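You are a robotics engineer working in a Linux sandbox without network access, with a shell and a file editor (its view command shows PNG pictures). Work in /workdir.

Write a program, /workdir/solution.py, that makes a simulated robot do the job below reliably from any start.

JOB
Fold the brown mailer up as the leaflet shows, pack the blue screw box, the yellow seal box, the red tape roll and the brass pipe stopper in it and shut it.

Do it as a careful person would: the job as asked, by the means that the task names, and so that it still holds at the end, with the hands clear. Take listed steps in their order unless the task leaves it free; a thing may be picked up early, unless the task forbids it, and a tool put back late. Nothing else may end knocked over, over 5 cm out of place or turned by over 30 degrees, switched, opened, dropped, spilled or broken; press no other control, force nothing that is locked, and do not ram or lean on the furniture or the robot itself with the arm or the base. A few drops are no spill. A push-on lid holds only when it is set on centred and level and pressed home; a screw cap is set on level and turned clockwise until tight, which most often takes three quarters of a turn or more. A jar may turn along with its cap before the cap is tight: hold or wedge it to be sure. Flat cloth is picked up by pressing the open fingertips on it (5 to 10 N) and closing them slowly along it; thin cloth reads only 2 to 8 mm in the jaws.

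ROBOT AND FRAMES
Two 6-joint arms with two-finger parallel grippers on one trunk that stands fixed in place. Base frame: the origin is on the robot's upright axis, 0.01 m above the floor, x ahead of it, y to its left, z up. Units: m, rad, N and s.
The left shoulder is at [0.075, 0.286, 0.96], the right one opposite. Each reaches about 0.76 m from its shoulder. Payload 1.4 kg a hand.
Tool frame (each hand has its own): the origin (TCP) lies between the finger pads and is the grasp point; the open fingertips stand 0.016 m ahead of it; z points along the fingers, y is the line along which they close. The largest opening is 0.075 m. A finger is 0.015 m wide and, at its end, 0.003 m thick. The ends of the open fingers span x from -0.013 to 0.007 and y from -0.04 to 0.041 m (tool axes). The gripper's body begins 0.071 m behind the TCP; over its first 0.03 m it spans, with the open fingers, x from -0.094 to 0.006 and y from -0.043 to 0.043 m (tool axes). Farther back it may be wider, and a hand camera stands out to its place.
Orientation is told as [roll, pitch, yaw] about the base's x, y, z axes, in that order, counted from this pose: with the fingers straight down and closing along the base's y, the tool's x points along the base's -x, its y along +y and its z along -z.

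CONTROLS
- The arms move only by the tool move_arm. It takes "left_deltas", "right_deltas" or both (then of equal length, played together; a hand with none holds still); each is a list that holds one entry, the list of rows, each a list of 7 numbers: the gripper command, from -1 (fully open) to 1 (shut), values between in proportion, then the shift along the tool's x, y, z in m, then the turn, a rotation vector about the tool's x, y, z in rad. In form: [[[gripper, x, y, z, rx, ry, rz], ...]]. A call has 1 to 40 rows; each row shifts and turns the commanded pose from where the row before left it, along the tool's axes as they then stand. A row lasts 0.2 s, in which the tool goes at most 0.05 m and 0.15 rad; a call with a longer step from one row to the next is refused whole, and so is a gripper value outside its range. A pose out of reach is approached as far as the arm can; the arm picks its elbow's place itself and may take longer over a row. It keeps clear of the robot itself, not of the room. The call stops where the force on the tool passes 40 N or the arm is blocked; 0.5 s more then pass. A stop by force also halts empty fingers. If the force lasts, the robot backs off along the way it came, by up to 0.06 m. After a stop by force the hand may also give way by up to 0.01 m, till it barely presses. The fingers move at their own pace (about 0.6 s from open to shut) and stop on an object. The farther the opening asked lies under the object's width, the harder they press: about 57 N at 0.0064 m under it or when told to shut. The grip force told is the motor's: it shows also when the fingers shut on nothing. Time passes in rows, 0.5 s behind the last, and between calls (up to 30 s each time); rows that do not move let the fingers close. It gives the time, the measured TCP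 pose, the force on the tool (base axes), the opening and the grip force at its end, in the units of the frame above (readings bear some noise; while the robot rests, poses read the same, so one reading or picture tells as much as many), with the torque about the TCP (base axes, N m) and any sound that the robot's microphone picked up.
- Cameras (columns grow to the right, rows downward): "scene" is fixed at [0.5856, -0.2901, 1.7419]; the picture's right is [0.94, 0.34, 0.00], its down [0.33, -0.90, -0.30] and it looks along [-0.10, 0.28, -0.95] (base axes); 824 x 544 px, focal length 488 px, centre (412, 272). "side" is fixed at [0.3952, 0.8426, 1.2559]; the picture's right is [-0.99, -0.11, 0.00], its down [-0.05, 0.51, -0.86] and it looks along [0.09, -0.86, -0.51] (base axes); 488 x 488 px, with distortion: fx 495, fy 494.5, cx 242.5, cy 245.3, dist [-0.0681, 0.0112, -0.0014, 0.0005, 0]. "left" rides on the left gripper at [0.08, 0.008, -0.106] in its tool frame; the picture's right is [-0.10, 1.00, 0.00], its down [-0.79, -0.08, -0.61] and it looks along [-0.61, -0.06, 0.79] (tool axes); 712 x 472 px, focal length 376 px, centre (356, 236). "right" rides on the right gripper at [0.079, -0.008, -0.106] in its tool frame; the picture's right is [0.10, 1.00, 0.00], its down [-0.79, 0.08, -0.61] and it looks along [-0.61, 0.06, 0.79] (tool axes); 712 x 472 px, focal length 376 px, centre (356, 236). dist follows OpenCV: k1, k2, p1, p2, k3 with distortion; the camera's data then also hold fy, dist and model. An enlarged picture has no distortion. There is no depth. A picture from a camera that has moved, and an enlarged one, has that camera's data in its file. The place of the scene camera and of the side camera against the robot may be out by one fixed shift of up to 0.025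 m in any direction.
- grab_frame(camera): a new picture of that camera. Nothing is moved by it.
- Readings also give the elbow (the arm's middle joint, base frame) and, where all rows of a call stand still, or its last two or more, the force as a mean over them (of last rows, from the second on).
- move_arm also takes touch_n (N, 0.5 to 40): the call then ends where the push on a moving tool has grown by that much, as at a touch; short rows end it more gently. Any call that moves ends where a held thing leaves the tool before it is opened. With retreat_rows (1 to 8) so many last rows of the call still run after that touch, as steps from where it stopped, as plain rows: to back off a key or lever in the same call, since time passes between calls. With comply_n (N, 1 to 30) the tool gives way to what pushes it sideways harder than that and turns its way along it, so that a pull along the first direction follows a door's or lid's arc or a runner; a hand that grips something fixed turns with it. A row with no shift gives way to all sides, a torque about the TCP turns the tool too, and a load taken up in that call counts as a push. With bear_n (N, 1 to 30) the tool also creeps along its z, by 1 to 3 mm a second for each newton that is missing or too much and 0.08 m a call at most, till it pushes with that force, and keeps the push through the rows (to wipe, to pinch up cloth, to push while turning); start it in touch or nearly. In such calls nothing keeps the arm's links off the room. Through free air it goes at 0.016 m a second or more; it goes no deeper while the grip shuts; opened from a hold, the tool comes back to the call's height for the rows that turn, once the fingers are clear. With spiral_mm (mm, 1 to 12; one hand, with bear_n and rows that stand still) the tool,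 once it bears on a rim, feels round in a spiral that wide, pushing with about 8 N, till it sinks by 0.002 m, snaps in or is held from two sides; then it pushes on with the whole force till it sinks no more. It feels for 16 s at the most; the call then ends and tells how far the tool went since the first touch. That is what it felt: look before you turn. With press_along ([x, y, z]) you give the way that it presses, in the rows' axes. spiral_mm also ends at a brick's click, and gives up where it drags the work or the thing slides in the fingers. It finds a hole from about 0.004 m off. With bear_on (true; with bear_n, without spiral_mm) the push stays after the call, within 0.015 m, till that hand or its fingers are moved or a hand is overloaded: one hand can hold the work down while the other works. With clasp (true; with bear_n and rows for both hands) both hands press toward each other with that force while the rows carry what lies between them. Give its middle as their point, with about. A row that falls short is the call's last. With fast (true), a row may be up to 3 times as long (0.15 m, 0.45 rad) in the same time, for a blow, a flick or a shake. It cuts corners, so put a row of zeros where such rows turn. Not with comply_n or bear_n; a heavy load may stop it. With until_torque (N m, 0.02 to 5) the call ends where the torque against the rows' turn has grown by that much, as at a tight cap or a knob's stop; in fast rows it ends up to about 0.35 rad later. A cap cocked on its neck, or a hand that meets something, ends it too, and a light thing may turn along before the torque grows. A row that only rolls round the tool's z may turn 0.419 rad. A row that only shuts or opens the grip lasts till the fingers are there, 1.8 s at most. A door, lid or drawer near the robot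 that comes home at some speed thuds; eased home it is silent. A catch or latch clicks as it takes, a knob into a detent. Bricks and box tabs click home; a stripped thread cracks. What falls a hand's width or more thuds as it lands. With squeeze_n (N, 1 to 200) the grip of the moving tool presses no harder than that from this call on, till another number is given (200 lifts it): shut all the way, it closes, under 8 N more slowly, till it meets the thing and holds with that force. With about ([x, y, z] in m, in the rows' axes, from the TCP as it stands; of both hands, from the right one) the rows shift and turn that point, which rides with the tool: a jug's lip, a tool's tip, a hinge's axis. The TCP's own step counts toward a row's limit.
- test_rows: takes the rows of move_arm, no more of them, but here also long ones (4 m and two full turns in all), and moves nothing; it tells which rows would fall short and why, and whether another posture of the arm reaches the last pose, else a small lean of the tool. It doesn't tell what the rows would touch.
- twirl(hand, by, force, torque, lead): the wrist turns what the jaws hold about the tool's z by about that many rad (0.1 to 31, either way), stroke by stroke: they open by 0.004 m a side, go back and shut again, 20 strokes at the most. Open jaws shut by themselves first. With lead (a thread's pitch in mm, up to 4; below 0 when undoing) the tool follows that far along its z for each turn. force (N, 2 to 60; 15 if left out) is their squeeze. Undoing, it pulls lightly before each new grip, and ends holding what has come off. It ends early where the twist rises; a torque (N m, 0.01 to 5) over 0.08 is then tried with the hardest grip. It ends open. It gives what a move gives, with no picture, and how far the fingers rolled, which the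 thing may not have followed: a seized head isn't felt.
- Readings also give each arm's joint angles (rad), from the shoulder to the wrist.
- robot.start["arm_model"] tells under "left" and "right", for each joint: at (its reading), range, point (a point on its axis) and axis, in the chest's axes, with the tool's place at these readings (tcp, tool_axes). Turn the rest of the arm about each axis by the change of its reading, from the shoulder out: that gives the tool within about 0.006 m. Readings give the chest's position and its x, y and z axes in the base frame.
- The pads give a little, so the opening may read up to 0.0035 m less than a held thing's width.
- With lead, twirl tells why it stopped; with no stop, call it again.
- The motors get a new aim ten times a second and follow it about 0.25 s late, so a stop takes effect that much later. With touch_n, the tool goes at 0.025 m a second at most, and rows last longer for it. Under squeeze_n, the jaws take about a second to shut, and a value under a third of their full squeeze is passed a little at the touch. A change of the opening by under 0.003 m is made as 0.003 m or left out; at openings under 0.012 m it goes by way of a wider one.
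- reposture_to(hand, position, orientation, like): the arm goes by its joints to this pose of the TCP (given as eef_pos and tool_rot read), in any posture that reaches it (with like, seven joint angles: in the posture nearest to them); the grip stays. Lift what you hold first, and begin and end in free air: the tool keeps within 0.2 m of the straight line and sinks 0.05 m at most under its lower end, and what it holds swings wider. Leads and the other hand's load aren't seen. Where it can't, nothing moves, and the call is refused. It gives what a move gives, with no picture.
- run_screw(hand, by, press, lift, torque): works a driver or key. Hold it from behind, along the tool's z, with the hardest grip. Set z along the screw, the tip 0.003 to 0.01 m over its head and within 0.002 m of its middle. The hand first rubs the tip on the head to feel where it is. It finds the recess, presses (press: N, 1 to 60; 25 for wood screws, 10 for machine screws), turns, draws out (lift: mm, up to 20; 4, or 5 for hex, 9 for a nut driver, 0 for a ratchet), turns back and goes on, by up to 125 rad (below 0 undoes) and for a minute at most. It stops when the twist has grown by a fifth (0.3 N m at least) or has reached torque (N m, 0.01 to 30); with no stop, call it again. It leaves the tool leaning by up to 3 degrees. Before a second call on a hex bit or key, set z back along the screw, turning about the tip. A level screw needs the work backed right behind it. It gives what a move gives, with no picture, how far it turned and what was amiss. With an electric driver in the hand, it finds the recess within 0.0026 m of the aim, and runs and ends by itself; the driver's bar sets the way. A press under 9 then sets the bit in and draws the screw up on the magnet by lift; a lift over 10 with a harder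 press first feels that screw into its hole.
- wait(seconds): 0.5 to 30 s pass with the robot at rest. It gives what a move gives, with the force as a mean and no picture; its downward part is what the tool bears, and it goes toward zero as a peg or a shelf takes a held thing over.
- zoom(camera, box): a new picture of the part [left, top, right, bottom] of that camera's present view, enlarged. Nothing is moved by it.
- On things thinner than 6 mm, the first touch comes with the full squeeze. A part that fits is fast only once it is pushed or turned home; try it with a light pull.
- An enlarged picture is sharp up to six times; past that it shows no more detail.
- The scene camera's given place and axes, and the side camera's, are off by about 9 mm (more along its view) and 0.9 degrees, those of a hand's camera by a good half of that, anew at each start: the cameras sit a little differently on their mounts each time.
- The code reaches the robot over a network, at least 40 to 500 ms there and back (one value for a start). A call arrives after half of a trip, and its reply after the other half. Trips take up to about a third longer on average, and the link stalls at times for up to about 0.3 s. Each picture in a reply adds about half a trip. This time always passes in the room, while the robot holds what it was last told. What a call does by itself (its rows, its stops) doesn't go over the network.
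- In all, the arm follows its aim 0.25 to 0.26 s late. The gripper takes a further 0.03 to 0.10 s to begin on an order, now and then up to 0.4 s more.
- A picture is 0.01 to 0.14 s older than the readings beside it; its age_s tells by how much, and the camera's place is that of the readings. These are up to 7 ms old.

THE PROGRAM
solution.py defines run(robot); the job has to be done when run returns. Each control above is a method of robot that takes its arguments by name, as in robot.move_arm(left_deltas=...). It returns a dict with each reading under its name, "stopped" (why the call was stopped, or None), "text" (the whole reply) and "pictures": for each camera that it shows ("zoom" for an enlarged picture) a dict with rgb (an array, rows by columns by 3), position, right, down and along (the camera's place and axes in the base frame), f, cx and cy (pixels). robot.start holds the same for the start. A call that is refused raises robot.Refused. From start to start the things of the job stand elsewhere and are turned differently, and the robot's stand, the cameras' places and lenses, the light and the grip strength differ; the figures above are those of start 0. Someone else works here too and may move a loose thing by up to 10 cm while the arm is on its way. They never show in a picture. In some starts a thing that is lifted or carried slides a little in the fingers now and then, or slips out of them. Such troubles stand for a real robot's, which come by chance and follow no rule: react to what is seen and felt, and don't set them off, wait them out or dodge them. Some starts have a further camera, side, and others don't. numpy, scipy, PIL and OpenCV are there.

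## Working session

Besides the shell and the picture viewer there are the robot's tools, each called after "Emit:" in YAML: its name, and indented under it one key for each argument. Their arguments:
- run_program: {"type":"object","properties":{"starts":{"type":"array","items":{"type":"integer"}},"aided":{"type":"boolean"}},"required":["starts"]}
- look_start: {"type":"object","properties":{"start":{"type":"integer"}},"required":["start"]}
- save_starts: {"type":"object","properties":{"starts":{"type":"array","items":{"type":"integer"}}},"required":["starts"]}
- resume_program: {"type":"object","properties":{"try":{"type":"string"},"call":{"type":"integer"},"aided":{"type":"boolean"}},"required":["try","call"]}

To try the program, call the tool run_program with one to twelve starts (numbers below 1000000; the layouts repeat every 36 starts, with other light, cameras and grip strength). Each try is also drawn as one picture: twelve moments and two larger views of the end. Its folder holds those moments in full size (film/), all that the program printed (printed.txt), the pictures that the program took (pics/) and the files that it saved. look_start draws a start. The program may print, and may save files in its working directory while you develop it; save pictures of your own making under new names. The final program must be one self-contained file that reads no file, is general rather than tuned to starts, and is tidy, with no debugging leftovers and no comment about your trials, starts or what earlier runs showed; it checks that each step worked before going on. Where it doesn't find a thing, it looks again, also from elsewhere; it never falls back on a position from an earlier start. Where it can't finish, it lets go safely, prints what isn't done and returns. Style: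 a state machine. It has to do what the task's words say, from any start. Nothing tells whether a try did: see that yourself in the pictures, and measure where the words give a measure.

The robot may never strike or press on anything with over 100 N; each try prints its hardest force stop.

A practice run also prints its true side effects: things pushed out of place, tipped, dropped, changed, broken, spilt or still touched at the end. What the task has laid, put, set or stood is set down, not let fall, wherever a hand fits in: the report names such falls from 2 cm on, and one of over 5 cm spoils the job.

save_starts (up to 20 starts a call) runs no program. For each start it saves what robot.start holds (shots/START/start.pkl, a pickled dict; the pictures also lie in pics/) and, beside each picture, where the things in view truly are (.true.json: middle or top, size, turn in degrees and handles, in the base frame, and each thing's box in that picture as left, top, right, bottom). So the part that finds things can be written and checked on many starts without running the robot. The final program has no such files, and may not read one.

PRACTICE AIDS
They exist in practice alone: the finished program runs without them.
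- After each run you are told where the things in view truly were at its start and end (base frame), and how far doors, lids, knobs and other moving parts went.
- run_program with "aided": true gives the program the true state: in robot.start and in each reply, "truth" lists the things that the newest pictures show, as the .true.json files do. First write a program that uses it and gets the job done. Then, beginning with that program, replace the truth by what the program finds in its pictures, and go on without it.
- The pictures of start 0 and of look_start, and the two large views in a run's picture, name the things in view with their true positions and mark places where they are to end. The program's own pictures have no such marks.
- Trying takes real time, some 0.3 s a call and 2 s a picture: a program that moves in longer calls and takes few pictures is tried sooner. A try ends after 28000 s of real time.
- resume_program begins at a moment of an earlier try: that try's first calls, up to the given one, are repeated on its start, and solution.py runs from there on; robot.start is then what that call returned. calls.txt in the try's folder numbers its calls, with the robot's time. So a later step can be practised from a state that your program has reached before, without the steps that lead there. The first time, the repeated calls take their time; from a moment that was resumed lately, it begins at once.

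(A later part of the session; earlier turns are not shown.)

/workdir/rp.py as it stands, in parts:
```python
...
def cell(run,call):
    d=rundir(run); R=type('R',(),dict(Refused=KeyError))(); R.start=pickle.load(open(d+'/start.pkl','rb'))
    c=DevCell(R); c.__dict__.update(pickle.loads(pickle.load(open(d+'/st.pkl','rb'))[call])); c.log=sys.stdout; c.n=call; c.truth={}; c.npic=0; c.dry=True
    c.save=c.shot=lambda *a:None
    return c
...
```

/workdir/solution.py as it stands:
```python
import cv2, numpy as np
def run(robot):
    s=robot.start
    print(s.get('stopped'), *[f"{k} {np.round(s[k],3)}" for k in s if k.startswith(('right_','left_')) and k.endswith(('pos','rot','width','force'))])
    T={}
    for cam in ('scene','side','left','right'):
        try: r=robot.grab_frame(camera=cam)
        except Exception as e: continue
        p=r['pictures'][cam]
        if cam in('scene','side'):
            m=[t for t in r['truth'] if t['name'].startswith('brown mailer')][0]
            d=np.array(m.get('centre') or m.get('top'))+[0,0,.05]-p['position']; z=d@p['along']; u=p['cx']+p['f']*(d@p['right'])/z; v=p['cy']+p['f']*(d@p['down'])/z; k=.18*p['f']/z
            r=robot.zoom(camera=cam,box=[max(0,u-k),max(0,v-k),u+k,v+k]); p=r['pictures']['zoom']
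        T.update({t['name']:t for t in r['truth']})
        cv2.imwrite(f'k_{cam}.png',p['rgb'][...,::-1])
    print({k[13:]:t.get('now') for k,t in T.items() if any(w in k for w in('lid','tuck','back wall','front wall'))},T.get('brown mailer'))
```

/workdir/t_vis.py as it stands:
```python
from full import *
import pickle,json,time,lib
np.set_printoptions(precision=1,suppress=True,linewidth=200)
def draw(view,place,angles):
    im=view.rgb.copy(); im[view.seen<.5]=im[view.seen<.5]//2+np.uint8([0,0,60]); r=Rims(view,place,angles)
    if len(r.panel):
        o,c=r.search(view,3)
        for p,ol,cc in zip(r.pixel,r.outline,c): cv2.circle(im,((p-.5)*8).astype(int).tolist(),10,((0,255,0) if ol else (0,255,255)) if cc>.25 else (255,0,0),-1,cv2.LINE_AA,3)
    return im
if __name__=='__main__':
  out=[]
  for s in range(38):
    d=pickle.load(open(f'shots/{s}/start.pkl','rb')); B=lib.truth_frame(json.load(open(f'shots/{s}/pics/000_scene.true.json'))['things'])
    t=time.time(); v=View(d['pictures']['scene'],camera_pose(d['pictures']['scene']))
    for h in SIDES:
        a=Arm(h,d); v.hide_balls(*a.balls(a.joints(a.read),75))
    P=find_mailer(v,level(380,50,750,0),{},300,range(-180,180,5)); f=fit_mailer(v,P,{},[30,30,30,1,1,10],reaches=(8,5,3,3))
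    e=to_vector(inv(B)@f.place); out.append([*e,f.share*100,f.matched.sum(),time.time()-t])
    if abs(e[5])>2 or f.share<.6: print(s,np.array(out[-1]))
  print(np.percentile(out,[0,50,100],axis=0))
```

```bash
cd /workdir && python3 mont.py 2 0.9 runs/148_start1012/k_scene.png runs/148_start1012/k_side.png runs/148_start1012/k_left.png runs/147_start1012/pics/521_left.png; python3 ed.py fit_thing; sed -n 175,403p src/60_hands.py
```

```text
# 40
def fit_thing(view, kind, stance, start, rim):
    """Moves a thing that rests in this stance from start onto the rim of a patch.

    Gives how likely it lies so, how well its outline fits, and the thing.
    """
    size = abs(stance[:3, :3]) @ kind.size
    points, normals = (apply(stance, part) for part in kind.skin())
    points[:, 2] += size[2] / 2
    scale = view.project(start[:3, 3])[1] / view.focal[0]

    def shown(frame):
        facing = dot(normals, unit(apply(inv(frame), view.pose[:3, 3]) - points))
        return view.project(apply(frame, points[facing >= min(.12, np.quantile(facing, .8))]))[0]

    def gaps(v):
        return (outside(fence(shown(start @ level(*v[:2], 0, v[2]))), rim) + .5) * scale
    v, slack = np.zeros(3), 1 + scale + size.max() / 80
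    for soft in (size.max() / 5, 2 * slack):      # what hides a part of the thing only draws the patch's rim inward
        v = least_squares(lambda v: np.maximum(gap := gaps(v), soft * np.tanh(gap / soft)), v, max_nfev=10).x
    frame = start @ level(*v[:2], 0, v[2])
    areas = [cv2.contourArea(cv2.convexHull(np.float32(pixels))) for pixels in (rim, shown(frame))]
    score = np.exp(-(gaps(v) / slack) ** 2 / 2).mean() * min(areas) / max(areas)
    lying = Lying(frame, size, kind.rounding * round(abs(stance[2, 2])), kind.hollow)
    top = evenly(view.project(replace(lying, size=size - 5).outline() + size[2] * Z)[0])
    own, ground, shows = (np.stack([view.sample(view.warm, pixels), view.sample(view.fresh, pixels)], -1)
                          for pixels in (*(rim + k * (rim - rim.mean(0)) for k in (-.15, .2)), top))
    bare = norm(shows - np.median(ground, 0)) < .3 * norm(np.median(own, 0) - np.median(ground, 0))
    return score - bare.mean() / 2, score, lying


    def pressing(self, jaws):
        return [jaws(0, 60, 0, 0, 85), jaws(0, 60, 0, 0, FACE, (0, -22))]

    def presser(self, worker, steps):
        """The best bearing of a hand to press the blank to the table while the other one makes its steps."""
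        far = -np.sign(apply(inv(self.place), steps[-1].pose[:3, 3])[0])
        spots = [level(far * x, 5, 0, yaw) for x, yaw in product((45, 90, 125), range(0, 180, 45))]
        return self.options(spots, self.pressing, [other(worker.side)], range(-40, 41, 20),
                            beside=self.sweep(worker.side, steps))[:1]

    def press(self, jaws):
        self.travel(jaws.side, self.pressing(jaws)[0])
        jaws.land(0, 60, 0, 0)
        jaws.move(self.pressing(jaws)[1:])

    def take(self, jaws, steps, thickness=CARD, squeeze=200):
        """Goes to the first of the steps, makes the others, and sees that the fingers then hold a wall."""
        self.travel(jaws.side, steps[0])
        jaws.move(steps[1:], squeeze=squeeze)
        jaws.expect(thickness)

    def withdraw(self, side):
        """Eases a hand that presses on something, and lifts it off."""
        arm = self.arms[side]
        pose = arm.pose()
        inward = unit((arm.shoulder - pose[:3, 3]) * [1, 1, 0])
        ways = [[Step(shift(*way * far) @ pose, arm.width) for far in (2, 40, 80)]
                for way in (Z, -pose[:3, 2], Z + .4 * inward, Z + .4 * X)]
        self.move({side: max(ways, key=lambda steps: min(.05, self.ease(side, steps[1:], self.sweep(other(side)))))},
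                  pace=20)

    def release(self, side, width):
        """Eases a hand that holds something, opens it and lifts it off."""
        arm = self.arms[side]
        self.move({side: [Step(arm.pose(), opening) for opening in [arm.opening] * 3 + [width] * 2]})
        self.withdraw(side)

    def along(self, step, name, angles):
        """The step moved along with a panel as the folds go on to these angles."""
        angles = {**step.angles, **angles}
        before, after = (self.place @ panel_frames({**self.angles, **folds})[NAMES.index(name)]
                         for folds in (step.angles, angles))
        return step.moved(after @ inv(before)).folding(angles)

    def blank_by_scene(self):
        """Where the scene camera shows the flat blank, or None."""
        self.park(*SIDES)
        last, self.place = self.place, find_mailer(self.view('scene'), self.place, {}, 300, range(-180, 180, 5))
        fit = self.match(self.overhead(apply(self.place, (0, 60, 0)), 280), doubt=(30, 30, 30, 1, 1, 10))
        self.place = last
        return fit.place if fit.share > .6 and fit.matched.sum() > 100 else None

    def blank_by_hand(self):
        for view in self.overviews():
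            fit = fit_mailer(view, find_mailer(view, self.place, {}, 300, range(-180, 180, 5)), {},
                             (30, 30, 30, 4, 4, 10), (), (30, 20, 14, 8, 4, 3, 3))
            if fit.share > .75 and fit.matched.sum() > 150:
                return fit.place
        raise Setback('the blank is not to be seen')

    def survey(self, count):
        """Finds the flat blank, and calibrates the arms and the cameras on so many pictures of it by each hand."""
        def taken(side):
            return sum(shot[0] == side for shot in self.shots)
        self.shots, seen = [], self.blank_by_scene()
        rough = self.blank_by_hand() if seen is None else seen
        self.place = level(*rough[:3, 3], heading(rough))
        for side, arm in self.arms.items():
            for x, y, z, yaw, pitch, roll in GAUGING:
                away = (self.place[:3, 3] - arm.shoulder) * [1, 1, 0]
                step = Step(level(*self.place[:3, 3], heading(axes(X, away, Z)))
                            @ turn(1, pitch * DEG, (x + np.clip(norm(away), 320, 455) - norm(away), y, z))
                            @ turn(0, roll * DEG) @ turn(2, yaw * DEG) @ turn(1, np.pi), OPEN)
                steps = [step.moved(shift(far, arm.sign * far / 2, far / 4)) for far in range(0, 161, 20)]    # off the trunk
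                steps = [step for step in steps if self.ease(side, [step]) > .1]
                if steps and taken(side) < count:
                    self.gauge(side, steps[0])
            self.park(side)
        self.height = self.place[2, 3]
        self.p('survey', [taken(side) for side in SIDES], fm(to_vector(self.place)[[0,1,2,5]],0), *[fm(np.std([to_vector(inv(a.tool(a.true_angles(s[1])))@self.place@s[2]@inv(a.mount)) for s in self.shots if s[0]==a.side]+[np.zeros(6)],0)[:3],1)+' |' for a in self.arms.values()])
        if min(map(taken, SIDES)) < count / 2:
            raise Setback('the hands saw too little of the blank')
        if seen is not None:
            again = self.blank_by_scene()
            if again is None or norm(to_vector(inv(seen) @ again)[[0, 1, 5]]) > 4:
                raise Setback('the blank was moved')
            self.scene_error = self.place @ inv(seen) @ self.scene_error

    def map_table(self):
        """Finds the tray and the leaflet; the table is known to be there between them and the blank."""
        self.search(TRAY)
        points = [apply(self.place, EDGE_POINT), *(thing.outline() for thing in self.things.values())]
        leaflet = find_leaflet(self.view('scene'), self.place)
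        if not len(leaflet) or norm(np.ptp(leaflet, axis=0)) < 400:
            leaflet = np.concatenate([leaflet, *(find_drawings(view, self.place) for view in self.overviews())])
        if len(leaflet):
            self.leaflet, self.lean = fence(leaflet), unit(leaflet.mean(0) - self.place[:3, 3]) / 2
            points.append(leaflet)
        self.table = fence(np.concatenate(points))

    def feel_tips(self, side):
        """Learns by touching the base how far the fingertips stand out."""
        jaws = self.choose([level(0, 0, 0, yaw) for yaw in (0, 90)], lambda jaws: [jaws(0, 30, 0, 0, z) for z in (0, 60)],
                           sides=[side], pitches=range(-30, 31, 15))
        self.travel(side, jaws(0, 30, 0, 0, 40))
        jaws.land(0, 30, 0, 0)
        jaws.arm.tip, jaws.trim = jaws.arm.tip + jaws.trim, np.zeros(3)
        jaws.move([jaws(0, 30, 0, 0, z) for z in (5, HOVER)], pace=20)

    def rims(self):
        """Points all over the mailer as it is folded now, in its own frame."""
        return carried(panel_frames(self.angles)[EDGE_PANEL[::4]], EDGE_POINT[::4])

    def covered(self):
        """Tells whether the lid has come down too far for a hand to take the front wall."""
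        return self.angles.get('lid', 0) > 12

    def bring(self, rate=lambda: 1, least=0, keen=True):
        """Moves the mailer to the free place nearest to its station that rates well; tells whether there is one."""
        def gap(place):
            points = apply(place, rims)
            return min(self.clutter(points).min() - margin, box_distance(points - 20 * Z, *TRUNK[0]).min() - 15,
                       OVERHANG - outside(self.table, points[EDGE_PANEL[::4] == 0]).max())

        def rated(place):
            """The mailer will end up a little beside its goal, and that has to do as well."""
            rating = np.inf
            for x, y in ((0, 0), (6, 6), (-6, -6), (6, -6), (-6, 6)):
                self.place = shift(x, y) @ place
                rating = min(rating, rate() + TIGHT * bool(x)) if rating > best[0] else rating
            return rating, place
        rims, start, best = self.rims(), self.place, (least, None)
        wish = level(*self.station[:2], self.height, self.station[2])
        for spacing, count, margin in ((.2, 80, 17), (.06, 500, 5))[:1 + keen]:
            for place in free_places(start, wish, gap, count, spacing, range(-42, 43, 6)):
                best = max(best, rated(place), key=lambda pair: pair[0])
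                if best[0] > EASY:
                    break
            if best[0] >= TIGHT:
                break
        self.place, goal = start, best[1]
        self.p('bring', fm(to_vector(start)[[0,1,5]],0), '->', goal is not None and fm(to_vector(goal)[[0,1,5]],0), fm(best[0],2))
        for _ in range(5):
            if goal is None or norm(to_vector(inv(goal) @ self.place)[[0, 1, 5]] / (9, 9, 3)) < 1:
                break
            leg = first_leg(self.place, goal, gap)
            (self.tow if self.angles.get('front wall', 0) > 70 else self.slide)(goal if leg is None else leg)
            self.locate()
        return goal is not None

    def haul(self, paths, squeeze=200):
        """Takes hands through their steps, and on by as much as friction has held the soft arms back."""
        def onward(side, step):
            return [step.moved(shift(*lags[side], (self.arms[side].force + step.force)[2] / STIFFNESS))]
        ends = {side: apply(path[-1].pose, TIP) for side, path in paths.items()}
        for _ in range(3):
            self.move(paths, pace=10, squeeze=squeeze)
            lags = {side: (end - apply(self.arms[side].pose(), TIP))[:2] for side, end in ends.items()}
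            paths = {side: onward(side, path[-1]) for side, path in paths.items()}
            self.p(' lag', *[fm([*l,self.arms[s].force[2]],0)+' |' for s,l in lags.items()])
            if max(map(norm, lags.values())) < 3 or min(self.ease(*path) for path in paths.items()) < .01:
                break

    def slide(self, goal):
        """Drags the blank over the table with a fingertip of each hand, as far toward the goal as they reach."""
        def dragging(jaws):
            first = jaws(0, 10, 0, 0, FACE)
            places = [between(self.place, goal, part) for part in np.linspace(0, 1, 5)]
            track = [apply(place, jaws.local[:3, 3]) for place in places]
            return [first.back(70, 10)] + [
                replace(first.moved(shift(*point - track[0])), force=5 * unit(point - last) - 14 * Z, place=place)
                for last, point, place in zip(track[:1] + track, track, places)]
        frames = panel_frames(self.angles)
        spots = [spot for spot in np.r_[DRAGGED, DRAGGED * [-1, 1, 1]]
                 if frames[panel_at(spot)][2, 2] > .999 and outside(self.table, apply(goal, spot)) < OVERHANG / 2]
        for share in (1, .6, .6, .6):
            goal = between(self.place, goal, share)
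            able = [[jaws for spot in spots
                     for jaws in self.options([axes(spot, cross(apply(inv(self.place), arm.shoulder) - spot, Z), Z)],
                                              dragging, [side], range(-45, 16, 15), [1])[:1] if jaws.ease > TIGHT]
                    for side, arm in self.arms.items()]
            pairs = [(min(norm(left.local[:2, 3] - right.local[:2, 3]) / 1000, left.ease,
                          self.ease('right', dragging(right), self.sweep('left', dragging(left)))), left, right)
                     for left, right in product(*able)]
            ease, *hands = max(pairs, key=lambda pair: pair[0], default=[0])
            if ease > .1:
                break
        else:
            raise Setback('the hands cannot drag the blank')
        self.p('slide', share, fm(ease,2), *[(jaws.local[:2, 3], jaws.pitch) for jaws in hands])
        self.park('right')
        for jaws in hands:
            self.travel(jaws.side, dragging(jaws)[0])
            jaws.land(0, 10, 0, 0)
        self.haul({jaws.side: dragging(jaws)[1:] for jaws in hands})
        self.place = goal
        for side in SIDES:
            self.withdraw(side)

    def towing(self, frames, start, goal, grip, mailer):
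        """The best hand, and its steps, to draw a thing from start to goal by a wall: angle, height and opening."""
        def steps(jaws):
            over, beside, held = (jaws.on_flap(angle, radius + more, 0, width)
                                  for more, width in ((55, opening), (0, opening), (0, 0)))
            return [replace(step.moved(place @ inv(start)), place=place if mailer else None) for step, place in
                    zip([over, beside, *[held] * 6, beside, over], [start, start, *places, goal, goal])]
        angle, radius, opening = grip
        places = [between(start, goal, part) for part in np.linspace(0, 1, 6)]
        jaws = self.options(frames, steps)[0]
        return jaws, steps(jaws)

    def draw(self, jaws, path, squeeze=200):
        self.park(other(jaws.side))
        self.take(jaws, path[:2] + path[2:3] * 4, squeeze=squeeze)
        self.haul({jaws.side: path[3:-2]}, squeeze)
        jaws.move([Step(jaws.arm.pose(), path[-1].width)] * 2 + path[-1:], squeeze=squeeze)

    def tow(self, goal):
        """Draws the mailer by its standing front wall, as far toward the goal as one hand reaches."""
        for share in (1, .6, .6):
            goal = between(self.place, goal, share)
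            jaws, path = self.towing(grips('front wall'), self.place, goal, (self.angles['front wall'], 40, 44), True)
            if jaws.ease > .02:
                self.p('tow', share, jaws.side, jaws.pitch, fm(jaws.ease,2))
                self.draw(jaws, path)
                self.place = goal
                return
        raise Setback('no hand can draw the mailer')
```

View /workdir/pics/m.png

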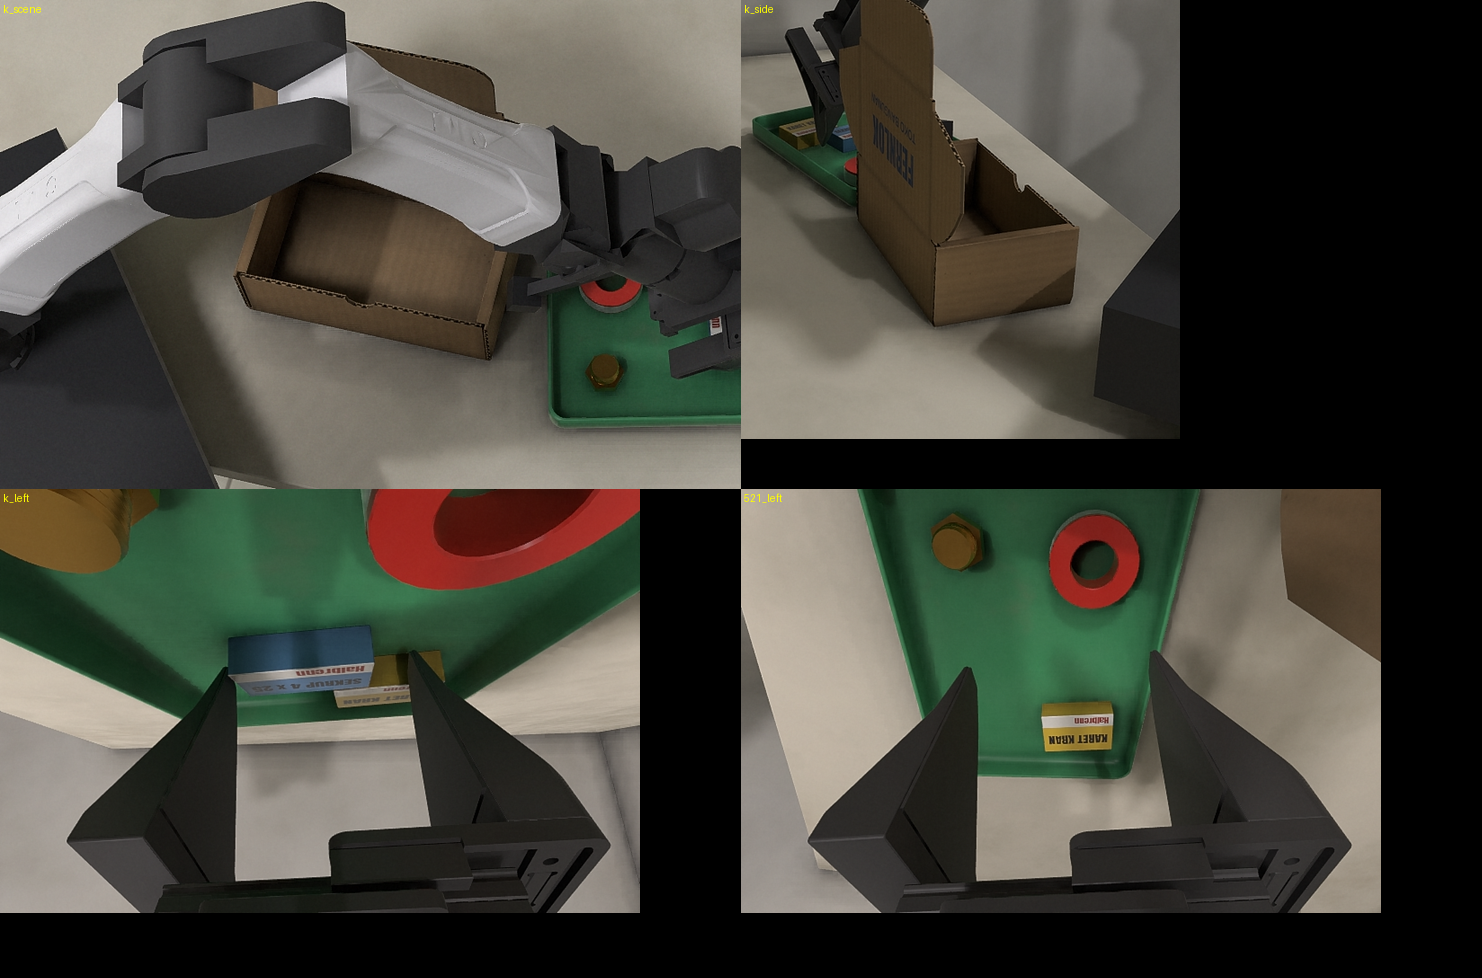

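```bash
cd /workdir; cat fr; cat devx.py | head -90; ./fr 1 "c.verbose=1" && cat solution.py
```

```text
#!/bin/sh
cat > /workdir/solution.py <<F
import sys; sys.path.insert(0,'/workdir')
from devx import *
def run(robot):
    c=make(robot); ${2:-pass}
    go(c,'find_blank',${1:-3})
F
cd /workdir; python3 build.py
import sys,os,copy,pickle,json
sys.path.insert(0,'/workdir')
import full
from full import *
import lib
Arm.drift=np.zeros(3)
from t_vis import draw
def short(n): return {'tuck':'tf','left wing':'llw','right wing':'rlw'}.get(n) or ''.join(w[0] for w in n.split())
fm=lambda v,n=1:' '.join(f'{x:.{n}f}' for x in np.ravel(v))
class DevMixin:
    def setup(s,call=0,st=None):
        s.log=open('log.txt','w'); s.n=call; s.st=st or {}; s.npic=0; s.truth={}; s.dry=False; s.verbose=0
    def p(s,*a): print(*a,file=s.log,flush=True)
    def save(s):
        s.st[s.n]=pickle.dumps({k:v for k,v in s.__dict__.items() if k not in('robot','log','st','n','npic','lastview','truth','heard','dry')}); pickle.dump(s.st,open('st.pkl','wb'))
    def call(s,name,**a):
        if name!='move_arm': s.save()
        r=super().call(name,**a); s.n+=1; s.t=r.get('t')
        if name in('zoom','grab_frame'): s.truth={t['name'].replace('brown mailer ',''):t for t in r.get('truth',[])}
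        for k,v in r.items():
            if name not in('zoom','grab_frame') and not k.startswith(('left','right','chest','truth','pictures','text','stopped','arm_model','stops','head')) and k!='t': s.p(f'  c{s.n}',k,v)
        if r.get('stopped'): s.p(f'  c{s.n} STOP',r['stopped'][:110])
        for l in r['text'].split('\n'):
            if any(w in l.lower() for w in ('out of reach',)): s.p(f'  c{s.n} !!',l[:170])
        s.save(); return r
    def view(s,camera,box=None):
        s.lastview=v=super().view(camera,box); return v
    def shot(s,v,place=None,angles=None):
        cv2.imwrite(f'v{s.npic}.png',draw(v,s.place if place is None else place,s.angles if angles is None else angles)[...,::-1]); cv2.imwrite(f'r{s.npic}.png',v.rgb[...,::-1])
        pickle.dump(dict(pose=v.pose,focal=v.focal,centre=v.centre,seen=np.packbits(v.seen>.5),place=s.place,angles=s.angles,truth=s.truth),open(f'r{s.npic}.pkl','wb')); s.npic+=1
    def true_angles(s): return ' '.join(f"{''.join(w[0] for w in k.split())}{t['now']:.0f}" for k,t in sorted(s.truth.items()) if abs(t.get('now',0))>1.5 and (abs(t.get('now',0)-90)>1.6 or 'lid' in k or 'tuck' in k))
    def match(s,view,free=None,**k):
        f=super().match(view,free,**k); s.shot(view,f.place,f.angles)
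        s.p(f'V{s.npic-1} c{s.n} {f.share:.2f}/{f.matched.sum():.0f} d',fm(to_vector(inv(s.place)@f.place)[[0,1,2,5]],0),*[f'{short(n)}={f.angles.get(n,0):.0f}/{f.matched[NAMES.index(n)]:.0f}' for n in free or()],'|',s.true_angles()); return f
    def see(s,note='',P=(0,0,30),r=150,cam='scene'):
        if cam=='side':
            c=s.robot.start['pictures']['side']; uv,z=lib.project(c,apply(s.place,P)); k=r*c['f']/z; uv=np.clip(uv,k,c['rgb'].shape[1::-1]-k*np.ones(2)); v=s.view('side',[*uv-k,*uv+k]); v.seen[:]=1
        else: v=s.overhead(apply(s.place,P),r) if cam=='scene' else s.view(cam)
        if cam=='scene' and 'front wall' not in s.truth:
            t=s.truth; s.overhead(apply(s.place,(0,0,30)),45); s.truth={**t,**s.truth}
        s.shot(v); s.p(f'S{s.npic-1} c{s.n}',note,s.true_angles(),s.true_place())
    def true_place(s):
        t=s.truth.get('brown mailer')
        return '@'+fm(apply(inv(s.place),np.array(t['centre'])*1000),0)+f" y{t['yaw']-heading(s.place):.0f} t{t['tilt']}"+s.true_goods() if t else ''
    def true_goods(s):
        t=s.truth['brown mailer']; F=inv(level(*np.array(t['centre'])*1000,t['yaw']))
        return ''.join(f" {n.split()[0]}:{fm(p,0)}/{(s.truth[n]['yaw']-t['yaw']+45)%90-45:.0f}/{s.truth[n]['tilt']:.0f}" for n in GOODS if n in s.truth and abs(p:=apply(F,np.array(s.truth[n]['centre'])*1000)).max()<95)
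    def watch(s,side,P,eye):
        a=s.arms[side]; P,eye=apply(s.place,P),apply(s.place,eye)
        st=max((Step(axes(eye,X,P-eye)@turn(2,r*DEG)@turn(0,-12*DEG)@inv(a.mount),OPEN) for r in range(0,360,15)),key=lambda t:s.ease(side,[t]))
        s.p('watch',fm(s.ease(side,[st]),2)); s.travel(side,st)
    def choose(s,*a,**k):
        j=super().choose(*a,**k); s.p('choose',j.side,j.flip,j.pitch,fm(j.local[:3,3],0),f'ease {j.ease:.2f}',*[f'| {k.flip} {k.pitch} {fm(k.local[:2,3],0)}' for k in j.partners]); return j
    def choose_pair(s,*a,**k):
        j0=super().choose_pair(*a,**k); s.p('pair',*[f'{j.side} {j.flip} {j.pitch} {fm(j.local[:2,3],0)} e{j.ease:.2f} |' for j in (j0,j0.holder)]); return j0
    def send(s,orders,pace,*a):
        s.save(); super().send(orders,pace,*a)
        for h in orders:
            e=to_vector(inv(s.arms[h].order)@s.arms[h].read)
            if pace>40 and (norm(e[:3])>4 or norm(e[3:])>1.2): s.p(f'  c{s.n} travel err',fm(e))
    def move(s,paths,**k):
        try: super().move(paths,**k)
        except Setback as e:
            if 'cannot' in str(e):
                for h,st in paths.items(): q=s.arms[h].aim(st)[1]; s.p('  lee',fm(s.arms[h].leeway(q),2),'room',fm(s.room(h,s.arms[h].aim(st),st[0].width,None)),'q',fm(q[-1]/DEG,0))
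            raise
    def tell(s,j,note=''):
        a=j.arm; s.p(f' c{s.n} {note} in',fm(j.tip(-1)),'out',fm(j.tip(1)[::2]),f'a{j.tilt():.1f} w{a.width:.1f} F',fm(a.force@j.frame[:3,:3],0))
class DevCell(DevMixin,Job): pass
def rundir(run):
    import glob
    if run=='-': return sorted(glob.glob('/workdir/runs/*'))[-1]
    n,_,k=str(run).partition('/'); return glob.glob(f'/workdir/runs/{int(n):03d}_start{k or "*"}')[0]
class Shim:
    def __init__(s,robot,start): s._r=robot; s.start=start
    def __getattr__(s,k): return getattr(s._r,k)
def make(robot,run=None,call=0):
    if run is None:
        c=DevCell(robot); c.setup(); pickle.dump({k:v for k,v in robot.start.items()},open('start.pkl','wb')); return c
    import glob,shutil
    d=rundir(run); shutil.copy(d+'/start.pkl','start.pkl')
    c=DevCell(Shim(robot,pickle.load(open('start.pkl','rb')))); st={k:v for k,v in pickle.load(open(d+'/st.pkl','rb')).items() if k<=call}
    c.__dict__.update(pickle.loads(st[call])); c.setup(call,st)
    if hasattr(type(robot),'dry'): robot.attach(c); c.dry=True
    return c

_move=Jaws.move
def _told(j,steps,**k):
    import inspect
    f=inspect.stack()[1]
import sys; sys.path.insert(0,'/workdir')
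from devx import *
def run(robot):
    c=make(robot); c.verbose=1
    go(c,'find_blank',1)
```

Emit:
run_program:
  starts: [1012]
  aided: true

```text
start 1012: the program ran to its end; ended at 1578 s after 536 calls; force stops 0; side effects: none; picture: runs/149_start1012/film.png
truly, at the start (base frame, m): brown mailer middle [0.328, 0.239, 0.76], turned -35.0 degrees; blue screw box middle [0.665, 0.048, 0.77], turned -95.0 degrees; brown mailer inside top [0.33, 0.242, 0.761], turned -35.0 degrees; yellow seal box middle [0.731, 0.101, 0.77], turned -95.0 degrees; red tape roll middle [0.611, 0.122, 0.77], turned -99.0 degrees; brass pipe stopper middle [0.592, 0.05, 0.772], turned -99.0 degrees; brown mailer left outer wall middle [0.225, 0.311, 0.76], turned to -0.0 degrees (shut 90.0, open 0.0); brown mailer back wall middle [0.38, 0.311, 0.76], turned to -0.0 degrees (shut 90.0, open 0.0); brown mailer front wall middle [0.277, 0.166, 0.76], turned to 0.0 degrees (shut 90.0, open 0.0); brown mailer left back ear middle [0.285, 0.377, 0.76], turned to 0.0 degrees (shut 90.0, open 0.0); brown mailer left front ear middle [0.184, 0.234, 0.76], turned to -0.0 degrees (shut 90.0, open 0.0); brown mailer left wall top middle [0.196, 0.332, 0.76], turned to 0.0 degrees (shut 90.0, open 0.0); brown mailer left inner wall middle [0.167, 0.353, 0.76], turned to 0.0 degrees (shut 90.0, open 0.0); brown mailer right outer wall middle [0.431, 0.166, 0.76], turned to -0.0 degrees (shut 90.0, open 0.0); brown mailer right back ear middle [0.473, 0.244, 0.76], turned to 0.0 degrees (shut 90.0, open 0.0); brown mailer lid middle [0.43, 0.383, 0.76], turned to -0.0 degrees (shut 90.0, open 0.0)
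truly, at the end (base frame, m): brown mailer middle [0.373, 0.126, 0.76], turned -96.0 degrees; blue screw box middle [0.399, 0.167, 0.769], turned -7.0 degrees; brown mailer inside top [0.376, 0.125, 0.761], turned -96.0 degrees; yellow seal box middle [0.397, 0.089, 0.769], turned -97.0 degrees; red tape roll middle [0.346, 0.092, 0.769], turned -14.0 degrees; brass pipe stopper middle [0.35, 0.173, 0.771], turned -65.0 degrees; brown mailer left front ear middle [0.351, 0.219, 0.791], turned to 89.5 degrees (shut 90.0, open 0.0); brown mailer left wall top middle [0.383, 0.215, 0.825], turned to 89.0 degrees (shut 90.0, open 0.0); brown mailer left outer wall middle [0.383, 0.219, 0.793], turned to 89.6 degrees (shut 90.0, open 0.0); brown mailer left inner wall middle [0.382, 0.211, 0.793], turned to 90.4 degrees (shut 90.0, open 0.0); brown mailer left lid wing middle [0.382, 0.202, 0.799], turned to 103.2 degrees (shut 90.0, open 0.0); brown mailer front wall middle [0.316, 0.132, 0.792], turned to 89.4 degrees (shut 90.0, open 0.0); brown mailer tuck flap middle [0.319, 0.132, 0.791], turned to 88.1 degrees (shut 90.0, open 0.0); brown mailer left back ear middle [0.413, 0.212, 0.791], turned to 89.5 degrees (shut 90.0, open 0.0); brown mailer lid middle [0.373, 0.126, 0.822], turned to 91.5 degrees (shut 90.0, open 0.0); brown mailer back wall middle [0.428, 0.119, 0.792], turned to 90.9 degrees (shut 90.0, open 0.0)
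truly, parts that move: brown mailer left outer wall turns from 90 (shut) to 0 (open) degrees: -0 at the start, -0.3 to 90.5 on the way, 89.6 at the end; brown mailer back wall turns from 90 (shut) to 0 (open) degrees: -0 at the start, -0.1 to 91.1 on the way, 90.9 at the end; brown mailer front wall turns from 90 (shut) to 0 (open) degrees: 0 at the start, 0 to 147.4 on the way, 89.4 at the end; brown mailer left back ear turns from 90 (shut) to 0 (open) degrees: 0 at the start, 0 to 166.1 on the way, 89.5 at the end; brown mailer left front ear turns from 90 (shut) to 0 (open) degrees: -0 at the start, -26 to 159.2 on the way, 89.5 at the end; brown mailer left wall top turns from 90 (shut) to 0 (open) degrees: 0 at the start, -2.7 to 90.4 on the way, 89 at the end; brown mailer left inner wall turns from 90 (shut) to 0 (open) degrees: 0 at the start, 0 to 137 on the way, 90.4 at the end; brown mailer right outer wall turns from 90 (shut) to 0 (open) degrees: -0 at the start, -0.1 to 90.5 on the way, 89.6 at the end
The mailer is folded, packed and shut.
```

```bash
cd /workdir && cp final_v17.py solution.py; ./sl 149_start1012 bring_tray 60 170; sed -n 88,140p devx.py
```

```text
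== 367 bring_tray
V65 c370 0.88/348 d 5 2 -0 -1 | 
bring 427 124 -85 -> 325 252 -39 0.07
tow 1 left 0 0.48
 c383 take in -2.3 1.7 43.9 out 0.3 43.9 a-0.0 w2.6 F -1 -0 3
 c386 draw in 20.2 -128.2 94.4 out 50.9 95.1 a1.4 w44.0 F 0 -0 -0
V66 c388 0.88/362 d -2 0 0 -1 | 
tray 666 80 -> 536 128 left 30 0.21
 off [ 2.  -2.8]
 c392 take in -0.0 3.1 11.8 out 2.7 11.8 a0.4 w2.7 F -1 1 0
 c395 draw in -34.8 -135.9 64.9 out -11.2 65.1 a0.6 w23.6 F 0 0 -1
== 397 pack_goods
V67 c398 0.89/363 d -0 -0 -0 -0 | 
 c403 land in -21.7 4.7 8.8 out 27.3 9.1 a0.3 w49.0 F 1 0 0
 c404 land in -23.3 5.2 2.7 out 25.7 2.7 a-0.0 w49.0 F 0 -0 11
 c405 pack in -15.0 5.2 3.8 out 16.3 3.9 a0.2 w31.3 F -0 -1 2
grip blue screw box left 38 32 56 31.3 0.6 5.1 3.8 -2 d 5 3 0
 c406 pack in -13.8 -25.5 84.0 out 17.5 84.4 a0.8 w31.3 F 2 0 -1
 c408 lay in 265.9 -184.7 7.4 out 240.3 3.6 a-171.5 w31.5 F 5 4 16
 c409 lay in 284.7 -169.7 108.0 out 250.1 103.0 a-171.9 w42.3 F 1 -1 1
S68 c410 set [-43.  22.   0.] 2  @0 -0 0 y0 t0
V69 c412 0.88/359 d 1 1 0 -0 | 
 c417 land in -31.6 2.1 7.8 out 37.4 8.8 a0.9 w69.0 F 0 1 0
 c418 land in -34.6 4.0 3.5 out 34.4 3.3 a-0.2 w69.0 F -0 -3 16
 c419 pack in -23.1 2.3 2.5 out 27.7 2.7 a0.3 w50.8 F 0 -1 1
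grip yellow seal box left 38 52 36 50.8 2.3 2.3 2.6 -1 d 4 3 0
 c420 pack in -22.1 -28.4 86.5 out 28.7 87.2 a0.8 w50.8 F 1 1 -0
 c422 lay in -95.6 -266.7 4.0 out -67.4 9.4 a10.9 w50.8 F -0 -1 3
 c423 lay in -80.3 -285.1 102.0 out -45.8 108.5 a10.7 w61.9 F -0 -1 -1
S70 c424 set [32. 32.  0.] 7 rwt88 @-1 -2 0 y0 t0
V71 c426 0.88/362 d 0 0 0 0 | 
 c432 land in -32.2 6.1 8.6 out 31.7 8.5 a-0.0 w63.9 F -0 -0 0
 c433 land in -30.7 5.2 0.4 out 33.1 0.3 a-0.1 w63.8 F 2 -0 12
 c434 pack in -24.4 4.7 2.3 out 22.3 2.0 a-0.3 w46.7 F -1 0 6
grip red tape roll left 14 47 47 46.7 -1.0 4.7 2.1 -6 d 2 2 0
 c435 pack in -23.5 -9.8 92.0 out 23.2 91.9 a-0.1 w46.7 F -1 0 -0
 c437 lay in 165.3 -54.1 2.4 out 128.5 7.2 a172.5 w46.7 F 1 -0 -0
 c438 lay in 183.0 -40.1 102.4 out 138.4 108.5 a172.2 w56.8 F -1 0 -1
S72 c439 set [ 34.5 -18.5   0. ] 7 rwt88 @-1 -2 0 y0 t0
V73 c441 0.86/354 d -1 0 -0 -0 | 
 c446 land in -16.5 4.3 9.3 out 25.2 9.7 a0.6 w41.7 F 1 -1 0
 c447 land in -17.6 3.2 1.5 out 24.1 1.7 a0.3 w41.7 F 1 -1 12
 c448 pack in -7.9 2.6 2.6 out 16.2 2.9 a0.6 w24.1 F -0 1 -0
grip brass pipe stopper left 22 25 25 24.1 4.2 2.5 2.8 0 d 1 1 0
 c449 pack in -10.8 -18.7 90.5 out 13.3 90.8 a0.6 w24.1 F 0 -1 -1
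 c451 lay in 3.2 -262.1 5.0 out 2.8 2.2 a-98.6 w24.1 F 1 -0 16
 c452 lay in 24.9 -270.6 105.5 out 24.2 101.3 a-98.3 w35.0 F -1 -0 -1
S74 c453 set [-46.5 -29.5   0. ] 4  @-0 -2 0 y0 t0
== 453 return_tray
tray 533 124 -> 665 80 left 30 0.22
 off [ 3.8 -3.4]
 c459 take in 0.2 3.7 10.4 out 2.9 10.4 a0.4 w2.7 F -1 -0 1
 c462 draw in 11.8 142.3 64.5 out 35.6 64.9 a0.9 w23.8 F -0 -0 -1
== 464 fold_right_wing
V75 c465 0.87/358 d 0 -0 0 0 | 
bring 324 254 -40 -> 370 146 -74 0.10
tow 1 left 0 0.48
 c467 take in -0.1 -0.8 39.7 out 2.5 39.7 a0.6 w2.6 F -0 1 0
 c470 draw in 58.7 79.2 94.4 out 95.0 94.5 a0.2 w43.9 F 1 2 0
V76 c472 0.88/348 d 3 -1 0 0 | 
def _told(j,steps,**k):
    import inspect
    f=inspect.stack()[1]
    try: _move(j,steps,**k)
    finally:
        if getattr(j.cell,'verbose',1) and (not j.cell.dry or 'v' in sys.argv): j.cell.tell(j,f.function)
Jaws.move=_told

def why(c,side,steps,beside=None):
    a=c.arms[side]; q,o=a.aim(steps); b=np.r_[a.undrifted(np.array([s.pose for s in steps]))-a.offset,o]; wd=max(s.width for s in steps); out=[]
    for qq,s in zip(q,steps):
        ce,r=a.balls(qq,s.width); fr=c.place@panel_frames({**c.angles,**s.angles})
        d=box_distance((ce-fr[:,None,:3,3])@fr[:,:3,:3],*BOUNDS)-r; d=np.r_[d,[ce[:,2]-c.place[2,3]-r]]; d[:,:BLADES]=99
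        i,k=np.unravel_index(d.argmin(),d.shape); out.append((d.min(),f'{d.min():.0f}:{short((NAMES+["T"])[i])}/{k}'))
    L=np.c_[b-a.low,a.high-b,b[:,2]-.5]; i,k=np.unravel_index(L.argmin(),L.shape)
    return f'lee {L.min():.2f}(J{k%6+1}{"-+s"[k//6]}@{i%len(steps)}{"o"*(i//len(steps))}) trunk {c.room(side,(q,o),wd,None):.0f} oth {c.room(side,(q,o),wd,beside):.0f} clut {(c.clutter(a.balls(q,wd)[0])-r).min():.0f} card {min(out)[1]}@{np.argmin([o[0] for o in out])} q {fm(q[[0,-1],1:]/DEG,0)}'

def _do(c,f,*a): c.p('==',c.n,f.__name__,*[x for x in a if isinstance(x,str)]); return f(*a)
DevMixin.do=_do
np.set_printoptions(precision=1,suppress=True)
DevMixin.why=why
full.fm=fm
_opt=Hands.options
def _options(s,frames,steps,*a,**k):
    o=_opt(s,frames,steps,*a,**k)
    if 'o' in sys.argv:
        for j in o[:8]: s.p('   opt',j.side,j.flip,j.pitch,fm(j.local[:3,3],0),why(s,j.side,steps(j),k.get('beside')))
    return o
DevCell.options=_options

class Halt(Exception): pass
def _failed(c):
    import traceback
    c.p('   at',*[x.name for x in traceback.extract_tb(sys.exc_info()[2])][1:]); c.fails=getattr(c,'fails',0)+1
    c.see('failed',(0,0,30),200)
    if c.fails>=getattr(c,'maxfails',99): raise Halt
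DevMixin.failed=_failed
def go(c,state,maxfails=1,last=None):
    c.fails=0; c.maxfails=maxfails
    if last: setattr(DevCell,last,lambda c:None)
    try: c.work(getattr(c,state))
    except Halt: pass
```

```bash
cd /workdir && cat src/20_arm.py; cat rp.py
```

```text
# ---------------------------------------------------------------- arms

SIDES = ('left', 'right')
OPEN = 75
TIP = np.array([0, 0, 17.2])
PALM = np.array([7, 0, -66.])
SERVO = np.array([250, 300, 200, 12.8, 12.8, 10.2])         # N m / rad
STRAIN = .31        # rad; a joint that gives way much farther counts as blocked
STIFFNESS = 3.5     # N / mm of a hand that presses straight down
FLEX = np.array([.04, .04, .04, .35, .45, .4]) * DEG        # behind the motors, per N m
HOME = np.array([0, 14, 92, 74, 90, 0]) * DEG               # here the tool's place reads about true
PLAY = np.array([.1, .1, .15, .2, .2, .2]) * DEG
MASSES = [(1, 1.47, (0, 0, 130)), (2, .98, (120, 0, 55)), (3, .47, (60, 0, 50)),
          (4, .4, (35, 0, 0)), (5, .75, (5, 0, 75))]
TRUNK = [((-200, -432, 790), (166, 432, 882)), ((-140, -40, 0), (5, 40, 2000))]
SHOULDER = 62       # radius of its housing
FINGER = np.array([(1, 1, 12, 3), (3, 3, -4, 4), (-17, 3, -4, 4), (0, 6, -22, 6), (-33, 6, -22, 6),
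                   (-2, 8, -40, 8), (-25, 8, -40, 8), (-49, 8, -40, 8), (-5, 11, -58, 11),
                   (-45, 11, -58, 11), (-85, 11, -62, 11), (-3, 13, -76, 12), (-45, 13, -76, 12),
                   (-87, 13, -76, 12)], float)
ENDS, BLADES = 3, 17      # so many of an arm's balls, the first ones, cover its load and fingertips, and its blades
CAMERA = 53             # the number of the ball that covers its camera


@dataclass
class Step:
    """Where the tool shall truly be, and the force that it shall exert with its point `at`."""
    pose: np.ndarray
    width: float
    force: np.ndarray = field(default_factory=lambda: np.zeros(3))
    at: np.ndarray = field(default_factory=lambda: TIP)
    angles: dict = field(default_factory=dict)      # the folds that have changed by this step
    place: np.ndarray = None                        # where the mailer has been drawn to by then

    def moved(self, by):
        return replace(self, pose=by @ self.pose)

    def back(self, distance, width):
        return replace(self, pose=self.pose @ shift(z=-distance), width=width, force=np.zeros(3))

    def folding(self, angles):
        return replace(self, angles=angles)


def rod(a, b, radius, count):
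    return np.c_[np.linspace(a, b, count), np.full(count, radius)]


WRIST = np.r_[rod((-44, 0, -105), (-44, 0, -170), 30, 4), rod((0, 0, -125), (60, 0, -125), 8, 4), [(89, 0, -118, 24)]]
LIMBS = [(3, rod((74, 0, 45), (74, 0, 85), 32, 3)), (3, rod((0, 0, 0), (40, 0, 50), 38, 3)),
         (2, rod((10, 0, 60), (215, 0, 60), 35, 7)), (1, rod((0, 0, 90), (0, 0, 264), 42, 5))]


def hand_balls(width, load=0):
    half = np.r_[FINGER + [0, width / 2, 0, 0], [(x, y, -76, 12) for x in (-3, -30, -60, -87) for y in (10, 32)]]
    return np.r_[[(0, 0, 6, load)], np.stack([half, half * [1, -1, 1, 1]], 1).reshape(-1, 4), WRIST]


def carried(frames, point):
    return (frames[..., :3, :3] @ np.asarray(point, float)[..., None])[..., 0] + frames[..., :3, 3]


class Arm:
    """Kinematics, give and calibration of one arm; all of it works on stacks of poses too."""

    def __init__(self, side, start):
        self.side = side
        self.sign = 1 if side == 'left' else -1
        self.shoulder = np.array([60, 300 * self.sign, 960.])
        self.low, self.high = np.delete(start['arm_model'][side]['range'], 2, 0).T
        self.offset, self.flex, self.tip = np.zeros(6), FLEX, TIP
        self.drift = np.zeros(3)        # by which the tool stands beside where the joints put it
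        self.note(start)
        self.mount = inv(self.read) @ camera_pose(start['pictures'][side])
        self.drawn_mount = self.mount.copy()
        self.order, self.opening, self.squeeze = self.read, self.width, 200
        self.load = 0       # radius of the thing that the hand carries

    def note(self, reply):
        def reading(name):
            return np.array(reply[f'{self.side}_{name}'])
        self.read = shift(*reading('eef_pos') * 1000)
        self.read[:3, :3] = Rotation.from_euler('xyz', reading('tool_rot')).as_matrix() * [-1, 1, -1]
        self.force, self.torque = reading('ft_force'), reading('wrist_torque')
        self.width = float(reading('width')) * 1000

    def links(self, q):
        s, q = self.sign, np.moveaxis(q, -1, 0)
        out = [turn(2, -s * q[0], self.shoulder)]
        for step in (turn(1, q[1], (20, 0, 0)), turn(1, q[2] - np.pi / 2, (0, 0, 264)),
                     turn(1, q[3], (245, 0, 60)), turn(2, s * (q[4] - np.pi / 2), (74, 0, 0)),
                     turn(1, np.pi / 2) @ turn(2, -s * q[5]), shift(44, 0, 166.3)):
            out.append(out[-1] @ step)
        return out

    def tool(self, q):
        return self.links(q)[-1]

    def joints(self, pose):
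        s, x, z = self.sign, pose[..., :3, 0], pose[..., :3, 2]
        wrist = pose[..., :3, 3] - 44 * x - 166.3 * z - self.shoulder
        outward = unit(wrist * [1, 1, 0])
        across = cross(Z, outward)
        lean = np.clip(dot(z, across), -1, 1)
        link = unit(z - lean[..., None] * across)
        under = cross(across, link)
        far, high = dot(wrist - 74 * link, outward) - 20, (wrist - 74 * link)[..., 2]
        upper, fore = 264, np.hypot(245, 60)
        bend = np.arccos(np.clip((far ** 2 + high ** 2 - upper ** 2 - fore ** 2) / (2 * upper * fore), -1, 1))
        second = np.arctan2(far, high) - np.arctan2(fore * np.sin(bend), upper + fore * np.cos(bend))
        third = bend + np.arctan2(60, 245)
        return np.stack([-s * np.arctan2(outward[..., 1], outward[..., 0]), second, third,
                         np.arctan2(-link[..., 2], dot(link, outward)) - second - third + np.pi / 2,
                         np.pi / 2 + s * np.arcsin(lean),
                         -s * np.arctan2(dot(cross(under, x), z), dot(under, x))], -1)

    def leeway(self, q):
        """How far, in rad, the joints are from their stops and the elbow from being stretched."""
        return np.minimum(np.minimum(q - self.low, self.high - q).min(-1), (q[..., 2] - .5) / 2)

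    def torques(self, links, point, force, torque=(0, 0, 0)):
        s = self.sign
        lines = [(2, -s), (1, 1), (1, 1), (1, 1), (2, s), (2, -s)]
        return np.stack([k * dot(link[..., :3, i], cross(point - link[..., :3, 3], force) / 1000 + torque)
                         for link, (i, k) in zip(links, lines)], -1)

    def sag(self, q, load=0.):
        """What the joints truly stand at beyond their readings."""
        links = self.links(q)
        for k, mass, centre in MASSES:
            load = load + self.torques(links, carried(links[k], centre), -9.81 * mass * Z) * (np.arange(6) <= k)
        return self.offset + self.flex * load + PLAY * np.tanh(load / .2)

    def drifted(self, pose, q, sign):
        """The joint angles for a pose with the drift added or taken off; less of it is left as the elbow stretches."""
        share = np.minimum(1, 45 * np.sin(q[..., 2:3] / 2 - .12) / max(norm(self.drift), 1))
        return self.joints(turn(0, np.zeros(q.shape[:-1]), sign * share * self.drift) @ pose)

    def undrifted(self, pose):
        return self.drifted(pose, self.drifted(pose, self.joints(pose), -1), -1)

    def true_angles(self, q, load=0.):
        return self.drifted(self.tool(q + self.sag(q, load)), q, 1)

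    def pose(self, loaded=True):
        """The tool's true pose by the last readings."""
        q = self.joints(self.read)
        load = self.torques(self.links(q), self.read[:3, 3], self.force, self.torque)
        return self.tool(self.true_angles(q, load * loaded))

    def aim(self, steps):
        """For each step the true joint angles, and those that have to be ordered for it."""
        poses = np.array([step.pose for step in steps])
        q = self.joints(poses)
        load = self.torques(self.links(q), carried(poses, [step.at for step in steps]),
                            -np.array([step.force for step in steps]))
        load /= np.maximum(1, abs(load / SERVO).max(-1, keepdims=True) / STRAIN)
        return q, self.undrifted(poses) - self.sag(q, load) - load / SERVO

    def balls(self, q, width):
        """Centres and radii of balls that cover the arm, from the fingertips up."""
        parts, links = [(6, hand_balls(width, self.load)), *LIMBS], self.links(q)
        return (np.concatenate([carried(links[k][..., None, :, :], part[:, :3]) for k, part in parts], -2),
                np.concatenate([part[:, 3] for _, part in parts]))
"""c,v=rp(run,call): the cell just before a picture call of a run, and that view; c.tr = truth"""
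import sys; sys.path.insert(0,'/workdir')
from devx import *
import glob
from model import sheet
def pics(run):
    d=rundir(run); calls=[int(l.split()[0]) for l in open(d+'/calls.txt') if l.split()[-1] in('zoom','grab_frame')]
    fs=sorted(glob.glob(d+'/pics/*.png'),key=lambda f:int(os.path.basename(f).split('_')[0]))
    return dict(zip(calls[::-1],fs[::-1]))
def cell(run,call):
    d=rundir(run); R=type('R',(),dict(Refused=KeyError))(); R.start=pickle.load(open(d+'/start.pkl','rb'))
    c=DevCell(R); c.__dict__.update(pickle.loads(pickle.load(open(d+'/st.pkl','rb'))[call])); c.log=sys.stdout; c.n=call; c.truth={}; c.npic=0; c.dry=True
    c.save=c.shot=lambda *a:None
    return c
def rp(run,call):
    c=cell(run,call-1); f=pics(run)[call]; kind=f.split('_')[-1][:-4]
    p=json.load(open(f[:-4]+'.json')); p['rgb']=cv2.imread(f)[...,::-1].copy()
    c.robot.zoom=c.robot.grab_frame=lambda **k:dict(pictures={kind:p},text='')
    return c,(c.view('scene',[0]*4) if kind=='zoom' else c.view(kind))
```

```bash
cd /workdir && cat > solution.py <<'F'
import numpy as np
def run(robot):
    s=robot.start
    print('\n'.join(l[:400] for l in s['text'].split('\n') if not l.startswith(('right','chest'))))
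F
python3 - <<'F'
from rp import *
c=cell(149,402); a=c.arms['left']; print(a.low/DEG,a.high/DEG,a.offset/DEG,a.drift)
F
```

```text
[-148.  -88.    2.  -88.    2. -118.] [173. 118. 175.  88. 178. 118.] [ 0.  -0.6  0.2  2.   0.3 -3.2] [13.8 -2.5 -0.6]
```

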